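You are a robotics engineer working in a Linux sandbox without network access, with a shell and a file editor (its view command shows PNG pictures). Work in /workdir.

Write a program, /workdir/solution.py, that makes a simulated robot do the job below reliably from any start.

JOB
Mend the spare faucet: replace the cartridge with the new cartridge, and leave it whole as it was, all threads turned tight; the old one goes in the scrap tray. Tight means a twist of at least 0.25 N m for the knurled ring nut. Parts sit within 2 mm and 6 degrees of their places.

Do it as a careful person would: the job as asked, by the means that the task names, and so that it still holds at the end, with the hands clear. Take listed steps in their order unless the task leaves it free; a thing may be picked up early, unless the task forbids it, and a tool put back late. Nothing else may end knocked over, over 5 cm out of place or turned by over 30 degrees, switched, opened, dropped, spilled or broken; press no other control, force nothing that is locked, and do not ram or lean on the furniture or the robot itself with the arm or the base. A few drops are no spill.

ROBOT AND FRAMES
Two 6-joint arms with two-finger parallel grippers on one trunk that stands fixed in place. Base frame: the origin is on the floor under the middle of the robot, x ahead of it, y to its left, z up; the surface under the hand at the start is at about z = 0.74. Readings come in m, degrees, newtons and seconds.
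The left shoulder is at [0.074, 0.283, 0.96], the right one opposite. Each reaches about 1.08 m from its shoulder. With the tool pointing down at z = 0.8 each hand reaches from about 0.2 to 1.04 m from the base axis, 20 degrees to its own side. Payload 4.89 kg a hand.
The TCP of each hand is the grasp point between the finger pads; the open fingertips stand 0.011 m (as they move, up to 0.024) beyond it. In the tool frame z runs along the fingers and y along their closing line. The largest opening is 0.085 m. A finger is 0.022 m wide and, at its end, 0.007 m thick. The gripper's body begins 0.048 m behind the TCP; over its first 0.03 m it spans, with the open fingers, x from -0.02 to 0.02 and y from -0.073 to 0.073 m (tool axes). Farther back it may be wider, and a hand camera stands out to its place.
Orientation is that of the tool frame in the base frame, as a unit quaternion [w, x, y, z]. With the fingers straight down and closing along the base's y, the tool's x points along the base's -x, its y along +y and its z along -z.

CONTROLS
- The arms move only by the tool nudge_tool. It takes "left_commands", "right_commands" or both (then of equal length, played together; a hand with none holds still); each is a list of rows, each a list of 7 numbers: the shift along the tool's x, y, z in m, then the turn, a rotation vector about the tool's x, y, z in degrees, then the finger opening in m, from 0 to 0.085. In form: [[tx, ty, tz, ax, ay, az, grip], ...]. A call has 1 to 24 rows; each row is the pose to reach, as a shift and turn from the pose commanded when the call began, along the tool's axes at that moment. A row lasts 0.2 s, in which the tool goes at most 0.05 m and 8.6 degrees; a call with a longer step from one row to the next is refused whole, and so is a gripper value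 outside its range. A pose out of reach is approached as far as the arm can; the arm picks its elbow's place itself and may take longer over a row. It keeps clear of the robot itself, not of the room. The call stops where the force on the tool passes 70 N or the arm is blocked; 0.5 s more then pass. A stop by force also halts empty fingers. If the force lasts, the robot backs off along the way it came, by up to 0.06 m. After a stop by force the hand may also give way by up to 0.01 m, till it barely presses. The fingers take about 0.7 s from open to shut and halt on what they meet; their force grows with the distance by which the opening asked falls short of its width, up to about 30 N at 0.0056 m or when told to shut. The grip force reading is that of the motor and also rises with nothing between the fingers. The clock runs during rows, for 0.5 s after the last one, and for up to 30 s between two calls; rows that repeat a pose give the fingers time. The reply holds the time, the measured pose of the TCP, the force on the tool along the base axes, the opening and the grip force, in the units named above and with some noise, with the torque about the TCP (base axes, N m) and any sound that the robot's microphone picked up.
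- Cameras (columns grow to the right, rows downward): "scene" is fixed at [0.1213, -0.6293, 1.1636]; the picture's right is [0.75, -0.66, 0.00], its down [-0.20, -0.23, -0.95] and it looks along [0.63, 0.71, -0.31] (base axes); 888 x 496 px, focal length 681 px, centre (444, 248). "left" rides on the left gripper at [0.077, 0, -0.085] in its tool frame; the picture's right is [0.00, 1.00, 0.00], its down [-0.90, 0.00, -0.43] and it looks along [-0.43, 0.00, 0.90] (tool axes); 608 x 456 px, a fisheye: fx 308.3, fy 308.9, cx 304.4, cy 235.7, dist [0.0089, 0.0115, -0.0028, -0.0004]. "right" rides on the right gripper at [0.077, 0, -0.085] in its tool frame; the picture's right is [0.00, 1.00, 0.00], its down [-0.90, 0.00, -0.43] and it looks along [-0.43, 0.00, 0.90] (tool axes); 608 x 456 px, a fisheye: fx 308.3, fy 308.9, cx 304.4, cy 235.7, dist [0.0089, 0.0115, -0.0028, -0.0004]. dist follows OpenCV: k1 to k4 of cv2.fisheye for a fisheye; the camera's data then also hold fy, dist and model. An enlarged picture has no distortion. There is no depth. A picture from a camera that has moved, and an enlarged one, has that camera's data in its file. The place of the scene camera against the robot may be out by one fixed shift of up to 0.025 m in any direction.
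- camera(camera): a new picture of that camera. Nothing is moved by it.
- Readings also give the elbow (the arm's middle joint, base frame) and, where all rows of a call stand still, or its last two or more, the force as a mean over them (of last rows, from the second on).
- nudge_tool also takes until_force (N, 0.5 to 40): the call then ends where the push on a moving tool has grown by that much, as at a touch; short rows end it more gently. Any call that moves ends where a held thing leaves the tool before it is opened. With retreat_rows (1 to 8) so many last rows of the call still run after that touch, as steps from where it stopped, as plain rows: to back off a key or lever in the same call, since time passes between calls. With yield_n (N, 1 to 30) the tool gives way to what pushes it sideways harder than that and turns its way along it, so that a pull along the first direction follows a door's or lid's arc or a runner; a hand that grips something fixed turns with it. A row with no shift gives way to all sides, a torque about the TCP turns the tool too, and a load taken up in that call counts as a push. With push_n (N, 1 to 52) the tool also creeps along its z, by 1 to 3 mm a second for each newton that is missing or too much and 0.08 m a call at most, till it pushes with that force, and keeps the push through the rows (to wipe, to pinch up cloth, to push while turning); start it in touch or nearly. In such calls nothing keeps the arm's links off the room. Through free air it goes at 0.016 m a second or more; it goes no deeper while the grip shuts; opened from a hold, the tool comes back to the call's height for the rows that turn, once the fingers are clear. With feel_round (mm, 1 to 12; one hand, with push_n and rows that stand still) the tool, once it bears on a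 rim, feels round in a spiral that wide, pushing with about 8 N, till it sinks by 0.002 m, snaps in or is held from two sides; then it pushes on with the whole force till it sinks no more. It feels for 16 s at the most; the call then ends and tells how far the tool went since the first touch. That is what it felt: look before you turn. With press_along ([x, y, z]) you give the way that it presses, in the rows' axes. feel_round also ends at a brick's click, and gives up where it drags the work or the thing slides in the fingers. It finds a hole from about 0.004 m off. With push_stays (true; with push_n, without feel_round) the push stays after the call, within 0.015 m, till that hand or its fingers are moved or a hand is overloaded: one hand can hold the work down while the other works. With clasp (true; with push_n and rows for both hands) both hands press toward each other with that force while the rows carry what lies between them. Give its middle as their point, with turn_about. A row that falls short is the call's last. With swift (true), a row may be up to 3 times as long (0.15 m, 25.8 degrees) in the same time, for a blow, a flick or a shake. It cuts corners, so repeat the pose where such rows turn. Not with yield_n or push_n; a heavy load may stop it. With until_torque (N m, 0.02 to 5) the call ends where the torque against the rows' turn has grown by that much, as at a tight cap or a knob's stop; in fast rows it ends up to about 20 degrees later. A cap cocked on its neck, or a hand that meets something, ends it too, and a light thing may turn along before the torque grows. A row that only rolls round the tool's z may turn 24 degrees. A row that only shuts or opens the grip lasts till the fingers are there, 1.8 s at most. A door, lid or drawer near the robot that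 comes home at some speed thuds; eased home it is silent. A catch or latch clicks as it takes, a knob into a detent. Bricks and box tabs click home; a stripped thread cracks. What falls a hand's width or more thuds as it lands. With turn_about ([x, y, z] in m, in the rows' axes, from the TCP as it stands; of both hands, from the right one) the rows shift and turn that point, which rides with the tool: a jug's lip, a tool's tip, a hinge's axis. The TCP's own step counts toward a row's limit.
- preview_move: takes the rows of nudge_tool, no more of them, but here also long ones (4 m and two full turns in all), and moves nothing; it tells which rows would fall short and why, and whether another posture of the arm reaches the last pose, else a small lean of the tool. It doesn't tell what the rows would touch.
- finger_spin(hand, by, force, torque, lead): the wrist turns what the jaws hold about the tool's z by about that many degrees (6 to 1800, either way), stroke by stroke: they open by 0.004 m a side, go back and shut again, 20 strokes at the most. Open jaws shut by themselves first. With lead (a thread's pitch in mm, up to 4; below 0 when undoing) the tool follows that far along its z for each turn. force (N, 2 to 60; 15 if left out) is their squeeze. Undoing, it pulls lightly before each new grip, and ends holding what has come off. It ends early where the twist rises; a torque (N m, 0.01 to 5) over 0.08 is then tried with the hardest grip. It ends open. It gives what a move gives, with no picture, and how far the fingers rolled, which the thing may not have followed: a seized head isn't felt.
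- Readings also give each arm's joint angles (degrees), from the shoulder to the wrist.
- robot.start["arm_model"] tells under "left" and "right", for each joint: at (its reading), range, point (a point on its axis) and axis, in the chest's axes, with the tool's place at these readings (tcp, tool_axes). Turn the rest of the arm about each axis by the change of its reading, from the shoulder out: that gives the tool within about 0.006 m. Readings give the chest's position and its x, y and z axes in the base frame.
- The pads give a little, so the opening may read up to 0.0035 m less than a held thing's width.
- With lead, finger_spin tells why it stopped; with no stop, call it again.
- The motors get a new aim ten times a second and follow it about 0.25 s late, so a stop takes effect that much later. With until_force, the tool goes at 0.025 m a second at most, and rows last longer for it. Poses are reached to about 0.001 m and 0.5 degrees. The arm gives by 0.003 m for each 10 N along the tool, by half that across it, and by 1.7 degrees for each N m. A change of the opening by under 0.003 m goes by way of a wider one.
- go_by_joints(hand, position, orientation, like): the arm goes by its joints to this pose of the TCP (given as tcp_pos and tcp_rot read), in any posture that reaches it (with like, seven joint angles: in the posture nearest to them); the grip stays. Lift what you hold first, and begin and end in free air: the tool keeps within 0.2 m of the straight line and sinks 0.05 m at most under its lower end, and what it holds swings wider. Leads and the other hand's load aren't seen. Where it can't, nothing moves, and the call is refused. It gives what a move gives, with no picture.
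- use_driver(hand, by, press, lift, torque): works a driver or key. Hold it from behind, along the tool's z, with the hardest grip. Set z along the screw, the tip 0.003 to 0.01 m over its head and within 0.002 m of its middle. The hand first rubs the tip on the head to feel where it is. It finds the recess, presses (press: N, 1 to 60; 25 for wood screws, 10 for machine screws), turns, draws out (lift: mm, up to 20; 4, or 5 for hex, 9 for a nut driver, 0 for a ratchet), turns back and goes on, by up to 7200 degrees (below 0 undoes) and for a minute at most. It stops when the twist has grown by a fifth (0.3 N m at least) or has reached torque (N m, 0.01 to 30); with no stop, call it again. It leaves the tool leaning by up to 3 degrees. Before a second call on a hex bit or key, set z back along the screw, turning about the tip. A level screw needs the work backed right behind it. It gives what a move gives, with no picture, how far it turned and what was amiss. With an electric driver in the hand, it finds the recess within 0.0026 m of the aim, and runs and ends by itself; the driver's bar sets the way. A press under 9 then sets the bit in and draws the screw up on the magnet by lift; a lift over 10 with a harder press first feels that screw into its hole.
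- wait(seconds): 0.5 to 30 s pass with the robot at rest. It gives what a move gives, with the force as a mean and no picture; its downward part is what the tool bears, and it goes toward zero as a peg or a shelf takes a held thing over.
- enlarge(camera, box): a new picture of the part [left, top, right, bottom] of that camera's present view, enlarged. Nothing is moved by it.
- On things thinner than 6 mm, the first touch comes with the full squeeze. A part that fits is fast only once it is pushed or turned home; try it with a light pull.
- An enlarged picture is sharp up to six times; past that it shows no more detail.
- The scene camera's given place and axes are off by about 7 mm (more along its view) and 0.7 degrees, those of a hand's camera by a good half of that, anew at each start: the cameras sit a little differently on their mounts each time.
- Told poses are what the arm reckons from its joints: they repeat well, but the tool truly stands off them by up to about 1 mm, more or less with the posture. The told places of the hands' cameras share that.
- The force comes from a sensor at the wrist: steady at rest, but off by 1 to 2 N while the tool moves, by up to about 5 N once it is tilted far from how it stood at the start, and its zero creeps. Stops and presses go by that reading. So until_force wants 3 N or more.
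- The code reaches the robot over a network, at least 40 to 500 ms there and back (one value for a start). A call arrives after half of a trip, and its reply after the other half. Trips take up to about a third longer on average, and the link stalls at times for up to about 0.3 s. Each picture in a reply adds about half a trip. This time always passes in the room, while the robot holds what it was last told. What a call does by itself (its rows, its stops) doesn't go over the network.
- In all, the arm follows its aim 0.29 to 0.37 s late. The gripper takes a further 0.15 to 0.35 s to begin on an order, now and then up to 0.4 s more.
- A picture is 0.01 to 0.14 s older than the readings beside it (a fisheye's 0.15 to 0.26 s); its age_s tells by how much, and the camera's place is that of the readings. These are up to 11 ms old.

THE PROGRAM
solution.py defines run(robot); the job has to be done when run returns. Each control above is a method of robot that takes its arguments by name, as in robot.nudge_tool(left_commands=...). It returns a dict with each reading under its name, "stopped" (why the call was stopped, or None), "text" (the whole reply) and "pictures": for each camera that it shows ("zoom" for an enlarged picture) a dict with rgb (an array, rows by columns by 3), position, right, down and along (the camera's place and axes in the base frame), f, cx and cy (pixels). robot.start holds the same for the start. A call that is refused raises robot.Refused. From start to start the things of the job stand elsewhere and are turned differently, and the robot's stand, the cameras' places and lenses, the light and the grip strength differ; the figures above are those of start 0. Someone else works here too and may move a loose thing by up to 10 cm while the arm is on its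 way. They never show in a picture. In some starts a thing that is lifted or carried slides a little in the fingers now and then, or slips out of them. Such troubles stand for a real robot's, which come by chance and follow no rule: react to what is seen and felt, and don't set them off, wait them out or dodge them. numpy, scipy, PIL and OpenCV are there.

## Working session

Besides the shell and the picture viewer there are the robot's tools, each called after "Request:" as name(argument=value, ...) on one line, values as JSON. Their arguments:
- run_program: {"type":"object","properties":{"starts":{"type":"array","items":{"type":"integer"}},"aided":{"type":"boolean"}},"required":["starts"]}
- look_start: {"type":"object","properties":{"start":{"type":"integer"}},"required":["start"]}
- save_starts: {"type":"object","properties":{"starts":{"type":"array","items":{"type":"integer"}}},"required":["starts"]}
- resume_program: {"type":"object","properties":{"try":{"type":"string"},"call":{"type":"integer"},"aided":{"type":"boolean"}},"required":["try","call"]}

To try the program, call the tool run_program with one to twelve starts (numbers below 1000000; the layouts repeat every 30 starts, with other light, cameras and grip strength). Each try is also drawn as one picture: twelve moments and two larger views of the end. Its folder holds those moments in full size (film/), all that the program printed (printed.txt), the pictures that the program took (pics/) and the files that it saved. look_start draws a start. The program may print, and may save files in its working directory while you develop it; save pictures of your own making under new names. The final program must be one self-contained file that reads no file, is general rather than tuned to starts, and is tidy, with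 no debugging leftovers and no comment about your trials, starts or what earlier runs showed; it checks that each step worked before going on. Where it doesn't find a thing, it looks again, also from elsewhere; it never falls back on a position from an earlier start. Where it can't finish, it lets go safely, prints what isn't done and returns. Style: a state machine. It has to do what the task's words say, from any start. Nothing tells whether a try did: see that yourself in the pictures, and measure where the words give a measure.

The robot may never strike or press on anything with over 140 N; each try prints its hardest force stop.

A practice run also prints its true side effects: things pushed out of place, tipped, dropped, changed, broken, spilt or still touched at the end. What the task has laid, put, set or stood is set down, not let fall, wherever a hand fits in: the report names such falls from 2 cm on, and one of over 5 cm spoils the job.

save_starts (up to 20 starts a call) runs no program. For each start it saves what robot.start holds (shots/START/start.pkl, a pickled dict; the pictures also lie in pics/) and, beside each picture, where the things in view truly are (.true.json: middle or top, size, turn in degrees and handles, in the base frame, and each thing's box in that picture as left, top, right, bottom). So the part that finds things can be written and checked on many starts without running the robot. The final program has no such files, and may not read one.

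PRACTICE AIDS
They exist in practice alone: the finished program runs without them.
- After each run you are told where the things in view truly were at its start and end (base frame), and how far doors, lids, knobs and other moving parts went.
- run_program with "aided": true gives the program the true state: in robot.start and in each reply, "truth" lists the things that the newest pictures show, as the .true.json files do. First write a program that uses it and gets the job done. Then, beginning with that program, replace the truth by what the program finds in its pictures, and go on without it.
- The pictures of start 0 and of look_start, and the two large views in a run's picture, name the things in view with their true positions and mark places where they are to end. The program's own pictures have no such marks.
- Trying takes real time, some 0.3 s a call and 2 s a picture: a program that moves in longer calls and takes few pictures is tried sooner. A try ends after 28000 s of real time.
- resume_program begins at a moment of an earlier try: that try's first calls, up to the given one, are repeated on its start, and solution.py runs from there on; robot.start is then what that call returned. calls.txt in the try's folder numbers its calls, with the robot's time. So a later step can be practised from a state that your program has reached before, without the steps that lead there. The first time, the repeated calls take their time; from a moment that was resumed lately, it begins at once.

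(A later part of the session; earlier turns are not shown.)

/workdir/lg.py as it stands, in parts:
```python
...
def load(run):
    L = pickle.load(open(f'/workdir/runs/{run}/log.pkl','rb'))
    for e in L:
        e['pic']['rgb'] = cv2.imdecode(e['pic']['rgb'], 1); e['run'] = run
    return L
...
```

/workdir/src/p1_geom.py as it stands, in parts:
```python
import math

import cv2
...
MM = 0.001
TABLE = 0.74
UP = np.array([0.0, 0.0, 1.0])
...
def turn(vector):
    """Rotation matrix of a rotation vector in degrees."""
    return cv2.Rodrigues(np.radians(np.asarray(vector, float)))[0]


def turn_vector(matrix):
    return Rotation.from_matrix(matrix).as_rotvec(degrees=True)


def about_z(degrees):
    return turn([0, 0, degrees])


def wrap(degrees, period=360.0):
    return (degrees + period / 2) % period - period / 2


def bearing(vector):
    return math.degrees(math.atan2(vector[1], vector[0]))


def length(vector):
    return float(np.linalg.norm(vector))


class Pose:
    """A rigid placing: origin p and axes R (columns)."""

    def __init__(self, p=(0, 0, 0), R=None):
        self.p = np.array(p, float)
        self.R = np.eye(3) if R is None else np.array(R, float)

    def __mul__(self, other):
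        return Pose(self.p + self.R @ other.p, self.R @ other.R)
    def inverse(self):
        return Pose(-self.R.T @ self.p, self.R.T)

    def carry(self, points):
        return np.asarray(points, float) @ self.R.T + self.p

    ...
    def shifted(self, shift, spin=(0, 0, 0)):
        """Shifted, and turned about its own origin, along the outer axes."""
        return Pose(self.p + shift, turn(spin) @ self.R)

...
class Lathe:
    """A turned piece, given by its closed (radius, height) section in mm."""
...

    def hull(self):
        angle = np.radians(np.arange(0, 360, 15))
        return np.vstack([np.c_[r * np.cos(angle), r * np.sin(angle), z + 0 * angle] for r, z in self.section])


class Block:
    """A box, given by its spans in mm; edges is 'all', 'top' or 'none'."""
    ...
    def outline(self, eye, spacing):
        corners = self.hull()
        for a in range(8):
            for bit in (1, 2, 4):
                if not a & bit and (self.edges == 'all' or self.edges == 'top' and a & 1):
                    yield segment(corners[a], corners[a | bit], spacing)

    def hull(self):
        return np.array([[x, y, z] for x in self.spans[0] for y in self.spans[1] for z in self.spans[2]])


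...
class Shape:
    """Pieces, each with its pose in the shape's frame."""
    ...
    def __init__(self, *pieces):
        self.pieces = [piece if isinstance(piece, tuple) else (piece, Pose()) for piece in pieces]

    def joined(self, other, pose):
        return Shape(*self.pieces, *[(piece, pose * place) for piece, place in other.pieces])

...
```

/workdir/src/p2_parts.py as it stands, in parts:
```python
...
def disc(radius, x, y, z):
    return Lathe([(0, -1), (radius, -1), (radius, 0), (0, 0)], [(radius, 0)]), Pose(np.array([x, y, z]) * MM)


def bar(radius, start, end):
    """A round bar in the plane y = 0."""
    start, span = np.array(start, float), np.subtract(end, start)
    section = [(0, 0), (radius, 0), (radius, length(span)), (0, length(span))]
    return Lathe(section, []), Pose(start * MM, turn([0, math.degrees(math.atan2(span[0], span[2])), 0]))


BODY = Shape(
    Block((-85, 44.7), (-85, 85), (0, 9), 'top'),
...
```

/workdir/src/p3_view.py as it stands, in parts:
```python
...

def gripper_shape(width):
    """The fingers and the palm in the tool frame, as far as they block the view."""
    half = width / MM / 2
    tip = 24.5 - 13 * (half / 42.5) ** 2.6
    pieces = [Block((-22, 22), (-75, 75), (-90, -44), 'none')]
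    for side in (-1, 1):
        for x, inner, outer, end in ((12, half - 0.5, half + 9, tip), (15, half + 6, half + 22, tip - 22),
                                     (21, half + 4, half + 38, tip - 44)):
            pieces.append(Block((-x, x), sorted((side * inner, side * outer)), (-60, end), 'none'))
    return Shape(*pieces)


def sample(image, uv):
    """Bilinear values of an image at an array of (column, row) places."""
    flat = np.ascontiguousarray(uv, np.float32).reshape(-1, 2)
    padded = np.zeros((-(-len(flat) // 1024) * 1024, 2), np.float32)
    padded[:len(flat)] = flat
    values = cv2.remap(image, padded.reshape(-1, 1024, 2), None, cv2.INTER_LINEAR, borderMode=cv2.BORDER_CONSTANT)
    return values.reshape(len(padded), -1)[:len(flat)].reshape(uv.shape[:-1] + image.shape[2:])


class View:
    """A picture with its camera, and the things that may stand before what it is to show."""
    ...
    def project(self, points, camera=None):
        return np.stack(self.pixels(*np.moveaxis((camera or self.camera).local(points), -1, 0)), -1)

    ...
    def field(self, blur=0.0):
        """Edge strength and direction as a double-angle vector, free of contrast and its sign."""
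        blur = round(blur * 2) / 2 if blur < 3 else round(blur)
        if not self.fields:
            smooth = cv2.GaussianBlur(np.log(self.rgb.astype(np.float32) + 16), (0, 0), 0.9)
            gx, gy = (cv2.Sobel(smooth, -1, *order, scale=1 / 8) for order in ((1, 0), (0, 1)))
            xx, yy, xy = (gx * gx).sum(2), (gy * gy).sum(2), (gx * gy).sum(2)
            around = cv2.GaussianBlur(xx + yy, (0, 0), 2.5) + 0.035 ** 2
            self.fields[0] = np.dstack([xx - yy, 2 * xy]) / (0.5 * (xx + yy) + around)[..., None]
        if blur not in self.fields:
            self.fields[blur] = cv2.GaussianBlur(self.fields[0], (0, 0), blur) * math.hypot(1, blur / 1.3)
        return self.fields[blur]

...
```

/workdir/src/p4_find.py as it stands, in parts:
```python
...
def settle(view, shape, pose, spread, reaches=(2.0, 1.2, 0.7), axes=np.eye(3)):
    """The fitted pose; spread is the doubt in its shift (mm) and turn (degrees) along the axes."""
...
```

```bash
cd /workdir && python3 - <<'EOF'
s=open('src/p1_geom.py').read()
s=s.replace('''        angle = np.radians(np.arange(0, 360, 15))
        return np.vstack([np.c_[r * np.cos(angle), r * np.sin(angle), z + 0 * angle] for r, z in self.section])
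''','''        angle = np.radians(np.arange(0, 360, 22.5))
        section = np.vstack([np.linspace(a, b, 1 + int(length(b - a) / (10 * MM)), endpoint=False)
                             for a, b in zip(self.section, self.section[1:])])
        return np.vstack([np.c_[r * np.cos(angle), r * np.sin(angle), z + 0 * angle] for r, z in section])
''')
s=s.replace("        corners = self.hull()\n","        corners = list(itertools.product(*self.spans))\n")
s=s.replace("        return np.array([[x, y, z] for x in self.spans[0] for y in self.spans[1] for z in self.spans[2]])",
"        ticks = [np.linspace(low, high, 2 + int((high - low) / (10 * MM))) for low, high in self.spans]\n        return np.array(list(itertools.product(*ticks)))")
s=s.replace("import math\n","import collections\nimport itertools\nimport math\n")
s=s.replace('''        self.pieces = [piece if isinstance(piece, tuple) else (piece, Pose()) for piece in pieces]
''','''        self.pieces = [piece if isinstance(piece, tuple) else (piece, Pose()) for piece in pieces]
        self.hull = np.vstack([place.carry(piece.hull()) for piece, place in self.pieces])
''').replace('''    def hull(self):
        return np.vstack([place.carry(piece.hull()) for piece, place in self.pieces])

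''','')
s=s.replace('''class Pose:''','''def aligning(start, end):
    """The least rotation that takes one unit vector to another."""
    axis = np.cross(start, end)
    return turn(axis / (length(axis) + 1e-12) * math.degrees(math.atan2(length(axis), start @ end)))


class Pose:''')
open('src/p1_geom.py','w').write(s)

s=open('src/p2_parts.py').read()
a=s.index("BODY = Shape(")
s=s[:a]+'''class Part:
    """A part of the faucet and the way to handle it; lengths are given in mm.

    seat: height of its foot when fitted; entry: how far above that it first engages;
    hold: height of the TCP over its foot; width and opening: the fingers on it and before;
    period: the turn after which it looks the same, 0 if it is round."""

    def __init__(self, name, shape, seat, entry, hold, width, opening, period=0, snaps=False):
        self.name, self.shape, self.period, self.snaps = name, shape, period, snaps
        self.seat = Pose(UP * seat * MM)
        self.entry, self.hold, self.width, self.opening = entry * MM, hold * MM, width * MM, opening * MM
        self.middle = UP * shape.hull[:, 2].max() / 2

    def resting(self, orientation):
        """Its pose on the table in that orientation, with its middle over the origin."""
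        middle = orientation @ self.middle
        return Pose([-middle[0], -middle[1], TABLE - (self.shape.hull @ orientation[2]).min()], orientation)

    def yaws(self, step):
        return np.arange(0, self.period, step) if self.period else [0]


BODY = Shape(
    Block((-85, 44.7), (-85, 85), (0, 9), 'top'),
    Lathe([(0, 9), (26.5, 9), (26.5, 98.5), (25, 100), (20.7, 100), (20.7, 111), (19.7, 112), (18.3, 111),
           (18.3, 84), (0, 84)], [(26.5, 98.5), (20.7, 111), (18.3, 111)]),
    bar(11.5, (-22, 0, 47), (-116, 0, 70.5)),
    Block((-131, -112), (-11, 11), (52, 82), 'none'))
CARTRIDGE = Shape(
    Lathe([(0, 0), (16, 0), (17.5, 1.5), (17.5, 35.5), (12, 35.5), (12, 48.4), (0, 48.4)],
          [(17.5, 1.5), (17.5, 29.5), (17.5, 35.5), (12, 48.4)]),
    Block((-4.5, 4.5), (-4.5, 4.5), (48.4, 69)),
    Block((-2.3, 2.3), (17, 20.3), (20.7, 26.3)),
    Block((-2.3, 2.3), (-20.3, -17), (20.7, 26.3)))
OLD, NEW = (Part(name, CARTRIDGE, seat=84, entry=28, hold=75, width=9, opening=45, period=180)
            for name in ('old cartridge', 'new cartridge'))
NUT = Part('ring nut', Shape(
    Lathe([(21, 0), (24, 0), (24, 16.5), (23, 18), (12.7, 18), (12.7, 14), (21, 14)],
          [(21, 0), (24, 0), (23, 18), (12.7, 18)])),
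    seat=106, entry=16, hold=23.5, width=47.5, opening=66)
DOME = Part('dome', Shape(
    Lathe([(25, 0), (26.5, 0), (26.5, 25), (24.5, 28.5), (15.25, 32.75), (13.25, 29.75), (13.25, 26), (25, 25)],
          [(26.5, 0), (26.5, 25), (24.5, 28.5), (15.25, 32.75), (13.25, 29.75)])),
    seat=100, entry=24, hold=28, width=52, opening=70, snaps=True)
LEVER = Part('lever', Shape(
    Lathe([(0, 0), (21.7, 0), (21.7, 18.7), (18.75, 22), (0, 22)], [(21.7, 0), (21.7, 18.7), (18.75, 22)]),
    Block((-86.5, -20), (-9.2, 9.2), (11, 18.5), 'top'),
    disc(2.3, -9, -4, 22), disc(2.3, -9, 4, 22)),
    seat=138, entry=16, hold=24, width=43.6, opening=62, period=360, snaps=True)
ASSEMBLY = [NEW, NUT, DOME, LEVER]
PITCH = 1.5 * MM
THREAD = 4.5 * MM


def faucet_shape(parts):
    shape = BODY
    for part in parts:
        shape = shape.joined(part.shape, part.seat)
    return shape
'''
open('src/p2_parts.py','w').write(s)

s=open('src/p3_view.py').read()
a=s.index("def gripper_shape"); b=s.index("def sample")
s=s[:a]+s[b:]
s=s.replace("""            around = cv2""","""            self.relief = np.sqrt(xx + yy)
            around = cv2""")
open('src/p3_view.py','w').write(s)
EOF
cat > src/p5_hand.py <<'EOF'


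# ---------------------------------------------------------------- the hands

DOWN = np.diag([-1.0, 1.0, -1.0])
TRAVEL = TABLE + 0.2
LOOKOUT = TABLE + 0.34
REACH = 0.888
WRIST = 162


class Setback(Exception):
    """A step didn't work and may be tried again."""


class Dropped(Setback):
    """The held part has left the fingers."""


def upright(position, yaw=0.0, pitch=0.0):
    """A tool pose with the fingers down; a positive pitch swings them away from the camera's side."""
    return Pose(position, about_z(yaw) @ turn([0, -pitch, 0]) @ DOWN)


def tool_yaw(pose):
    return wrap(bearing(pose.R[:, 1]) - 90)


def fingertips(width):
    """How far the fingertips stand beyond the TCP."""
    return (24 - 13 * (width / 0.085) ** 2.8) * MM


def finger_blocks(width):
    """Spans in mm of the fingers and the palm in the tool frame."""
    half, tip = width / MM / 2, fingertips(width) / MM
    blocks = [((-21, 21), (-73, 73), (-90, -46))]
    for side in (-1, 1):
        for x, inner, outer, end in ((11.5, half - 0.5, half + 8, tip), (14, half + 6, half + 20, tip - 20),
                                     (20, half + 4, min(73, half + 38), tip - 42)):
            blocks.append(((-x, x), sorted((side * inner, side * outer)), (-60, end)))
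    return blocks


def clearance(tool, width, points):
    """The gap between points and the hand as it comes along its z to that pose."""
    wrist_and_camera = [((-42, 42), (-45, 45), (-90, -76)), ((40, 105), (-25, 25), (-90, -58))]
    spans = np.array(finger_blocks(width) + wrist_and_camera) * MM
    local = tool.local(points)[:, None]
    gaps = np.maximum(np.maximum(spans[:, :2, 0] - local[..., :2], local[..., :2] - spans[:, :2, 1]), 0)
    return np.linalg.norm(gaps, axis=-1)[local[..., 2] < spans[:, 2, 1]].min(initial=1.0)


class Hand:
    """One arm with its gripper and camera."""

    def __init__(self, robot, side, readings):
        self.robot, self.side, self.readings = robot, side, readings
        self.sign = 1 if side == 'left' else -1
        self.base = np.add(robot.start['chest position'], robot.start['arm_model'][side]['point'][0])[:2]
        self.lens = View(robot.start['pictures'][side])
        self.bracket = self.pose.inverse() * self.lens.told
        self.mount = None
        self.opening = 0.085
        self.load = self.grasp = None
        self.snapped = False

    def read(self, name):
        return np.array(self.readings[f'{self.side}_{name}'], float)

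    @property
    def pose(self):
        w, x, y, z = self.read('tcp_rot')
        return Pose(self.read('tcp_pos'), Rotation.from_quat([x, y, z, w]).as_matrix())

    @property
    def width(self):
        return float(self.read('width'))

    @property
    def push(self):
        return float(self.read('contact_force')[2])

    @property
    def twist(self):
        return float(self.read('ft_torque')[2])

    def heading(self, point):
        """The tool's yaw at that point with the wrist in the middle of its range."""
        line = point[:2] - self.base
        return bearing(line) + self.sign * math.degrees(math.asin(0.133 / max(length(line), 0.2)))

    def wrist(self, pose):
        return wrap(tool_yaw(pose) - self.heading(pose.p))

    def reaches(self, point):
        return 0.25 < length(point[:2] - self.base) < REACH

    def toward(self, point):
        """The place within reach that is nearest to the point."""
        line = np.append(point[:2] - self.base, 0)
        return point - line * max(0, 1 - (REACH - 0.002) / length(line))

    def note(self, reply):
        self.readings.update(reply)
        self.snapped |= any('heard' in line and 'snap' in line for line in reply['text'].splitlines())
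        if self.load and self.width < self.grasp_width / 2:
            raise Dropped(f'the {self.load.name} slipped out of the fingers')
        return reply

    def play(self, rows, **options):
        """Plays rows of (shift, turn); tells whether a touch or a twist ended them."""
        commands = [[*map(float, shift), *map(float, spin), float(self.opening)] for shift, spin in rows]
        reply = self.note(self.robot.nudge_tool(**{f'{self.side}_commands': commands}, **options))
        if reply['stopped'] and not options:
            raise Setback(f"the {self.side} arm was stopped: {reply['stopped']}")
        return bool(reply['stopped'])

    def wait(self):
        self.note(self.robot.wait(seconds=0.5))

    def go(self, *goals, step=0.035, touch=None):
        """Moves through the goals, the way round that the wrist can turn; tells whether it touched."""
        start = here = self.pose
        path = []
        for goal in goals:
            swing = self.heading(goal.p) + self.wrist(goal) - self.heading(here.p) - self.wrist(here)
            lean = turn_vector(about_z(-swing) @ goal.R @ here.R.T)
            count = math.ceil(max(length(goal.p - here.p) / step, (abs(swing) + length(lean)) / 8, 0.5))
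            path += [Pose(here.p + t * (goal.p - here.p), about_z(t * swing) @ turn(t * lean) @ here.R)
                     for t in np.arange(1, count + 1) / count]
            here = goal
        while path:
            steps = [start.inverse() * pose for pose in path[:24]]
            rows = list(itertools.takewhile(lambda row: length(row[1]) < 165, ((s.p, turn_vector(s.R)) for s in steps)))
            if self.play(rows, **({'until_force': touch} if touch else {})):
                return True
            start, path = path[len(rows) - 1], path[len(rows):]
        if length(self.pose.p - here.p) > 0.012:
            raise Setback(f'the {self.side} arm fell short of its goal')
        return False

    def travel(self, goal):
        """Moves to the goal by way of the height at which nothing is in the way."""
        here = self.pose
        if length(here.p[:2] - goal.p[:2]) < 0.01 and here.p[2] > TRAVEL - 0.01:
            return self.go(goal)
        ends = [pose.shifted(UP * (TRAVEL - pose.p[2])) for pose in (here, goal)]
        low = [pose.p[2] < TRAVEL - 0.006 for pose in (here, goal)]
        return self.go(*itertools.compress(ends, low), goal, step=0.03 if self.load else 0.04)

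    def sink(self, depth, step=2.5 * MM):
        """Lowers the commanded pose (raises it if below zero), also against a contact, and lets the force settle."""
        count = math.ceil(abs(depth) / step)
        shift = -depth * self.pose.R[2]
        self.play([(shift * min(1, k / count), (0, 0, 0)) for k in range(1, count + 3)])

    def roll(self, angle, advance=0.0, rate=24, **options):
        """Rolls about the tool's z, clockwise from above, and goes along it."""
        count = max(1, math.ceil(abs(angle) / rate))
        return self.play([((0, 0, advance * k / count), (0, 0, angle * k / count)) for k in range(1, count + 1)],
                         **options)

    def fingers(self, opening):
        self.opening = opening
        self.play([((0, 0, 0), (0, 0, 0))])

    def take(self, part, place):
        self.load, self.grasp, self.grasp_width = part, self.pose.inverse() * place, self.width

    def release(self, opening):
        self.load = self.grasp = None
        self.fingers(opening)

    def rest(self):
        self.travel(upright([0.5, 0.44 * self.sign, LOOKOUT]))

    def look(self, points=None):
        """The camera's whole view, or an enlarged one of those points."""
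        self.wait()
        if points is None:
            picture = self.note(self.robot.camera(camera=self.side))['pictures'][self.side]
        else:
            uv = self.lens.project(points, self.pose * self.bracket * (self.mount or Pose()))
            middle, half = (uv.min(0) + uv.max(0)) / 2, np.clip(np.ptp(uv, axis=0).max() / 2 + 10, 55, 228)
            corner = np.clip(middle - half, 0, self.lens.size - 2 * half)
            box = [int(value) for value in (*corner, *(corner + 2 * half))]
            picture = self.note(self.robot.enlarge(camera=self.side, box=box))['pictures']['zoom']
        fingers = Shape(*[Block(*spans, 'none') for spans in finger_blocks(self.width)])
        return View(picture, self.mount, [(fingers, self.pose)])
EOF
grep -h "heard" runs/019_start2/printed.txt | head -5; grep -h -A1 -m3 "stopped\|Stopped" runs/019_start17/printed.txt | cut -c1-200 | head; grep -h "^   >" runs/019_start*/printed.txt | sed 's/[0-9.]\+/N/g' | sort | uniq -c | sort -rn | head; grep -h "seated\|pressed" runs/019_start2/printed.txt runs/018_start4/printed.txt | cut -c1-150
```

```text
   > heard: pop
   > heard: pop
   > heard: snap
   > heard: snap
   > stopped in row 8 (left hand): the force on the tool changed by as much as was asked; the commanded pose now lies on the row's line, as far along as the tool got
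   in hand left faucet lever faucet lever [32.5 -0.3 13.8] yaw 1 tilt 0
--
   > stopped in row 9 (left hand): the force on the tool changed by as much as was asked; the commanded pose now lies on the row's line, as far along as the tool got
   in hand left faucet dome faucet dome [-0.2  0.6 11.7] yaw 0 tilt 0
--
   > stopped in row 10 (left hand): the held thing left the tool; the commanded pose is now the measured one
dropped knurled ring nut at [ 0.4334 -0.0984  0.9286]
     51    > stopped in row N (left hand): the force on the tool changed by as much as was asked; the commanded pose now lies on the row's line, as far along as the tool got
     16    > heard: pop
     12    > heard: snap
      7    > stopped in row N (right hand): the force on the tool changed by as much as was asked; the commanded pose now lies on the row's line, as far along as the tool got
      7    > stopped in row N (left hand): the torque grew by the amount asked; the commanded pose is now the measured one
      1    > stopped in row N (left hand): the held thing left the tool; the commanded pose is now the measured one
      1    > heard: thud
seated t 180.3 p [0.5975 0.0254 0.8991] yaw -3.8 F [0.6, 0.0, -0.3] T [0.0, -0.04, 0.02] w 0.0087 g 40.5
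pressed t 181.6 p [0.5977 0.0252 0.899 ] yaw -3.8 F [-1.5, 0.6, 10.2] T [0.13, 0.08, 0.02] w 0.0087 g 40.8
seated t 207.6 p [0.5976 0.0252 0.8737] yaw -4.1 F [-0.2, -0.6, 0.3] T [-0.01, 0.02, 0.01] w 0.0475 g 40.5
pressed t 208.9 p [0.5976 0.0252 0.8737] yaw -4.1 F [-2.5, 1.4, 8.4] T [-0.02, 0.03, 0.02] w 0.0475 g 40.4
seated t 307.1 p [0.5983 0.0253 0.8677] yaw -4.2 F [1.4, 1.2, -0.2] T [-0.06, -0.02, 0.01] w 0.0521 g 40.6
pressed t 308.4 p [0.5982 0.0253 0.8677] yaw -4.2 F [0.9, 3.8, 8.7] T [-0.02, 0.1, -0.01] w 0.0521 g 40.7
seated t 333.1 p [0.5975 0.0252 0.9023] yaw -3.7 F [-0.3, 0.5, -1.9] T [-0.15, -0.02, 0.01] w 0.0437 g 40.3
pressed t 334.5 p [0.5975 0.0252 0.9023] yaw -3.7 F [-2.5, 1.4, 8.0] T [-0.02, 0.06, 0.01] w 0.0437 g 40.1
seated t 157.1 p [ 0.6883 -0.0086  0.924 ] yaw 19.0 F [1.6, 1.0, -0.6] T [-0.02, -0.03, 0.0] w 0.0088 g 39.6
pressed t 158.5 p [ 0.6883 -0.0083  0.924 ] yaw 19.0 F [4.1, 1.2, 4.1] T [-0.08, -0.11, 0.01] w 0.0088 g 39.8
seated t 180.5 p [ 0.689  -0.0086  0.8741] yaw 18.6 F [2.9, 1.8, -1.5] T [-0.06, -0.03, 0.01] w 0.0473 g 38.5
pressed t 181.9 p [ 0.689  -0.0086  0.8741] yaw 18.6 F [1.2, 2.5, 5.7] T [0.0, 0.04, 0.0] w 0.0473 g 38.1
seated t 257.2 p [ 0.6895 -0.0083  0.8641] yaw 17.8 F [0.2, -0.6, 0.3] T [-0.09, -0.19, 0.02] w 0.0525 g 39.2
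pressed t 258.5 p [ 0.6895 -0.0083  0.8641] yaw 17.8 F [0.4, -1.7, 6.2] T [-0.04, -0.15, 0.02] w 0.0525 g 39.2
seated t 279.1 p [ 0.6929 -0.0071  0.9087] yaw 13.0 F [0.3, -0.3, -0.7] T [-0.01, -0.03, 0.0] w 0.043 g 39.7
pressed t 280.4 p [ 0.6929 -0.007   0.9066] yaw 13.0 F [1.9, -2.2, 0.2] T [-0.07, -0.12, 0.0] w 0.043 g 39.5
```

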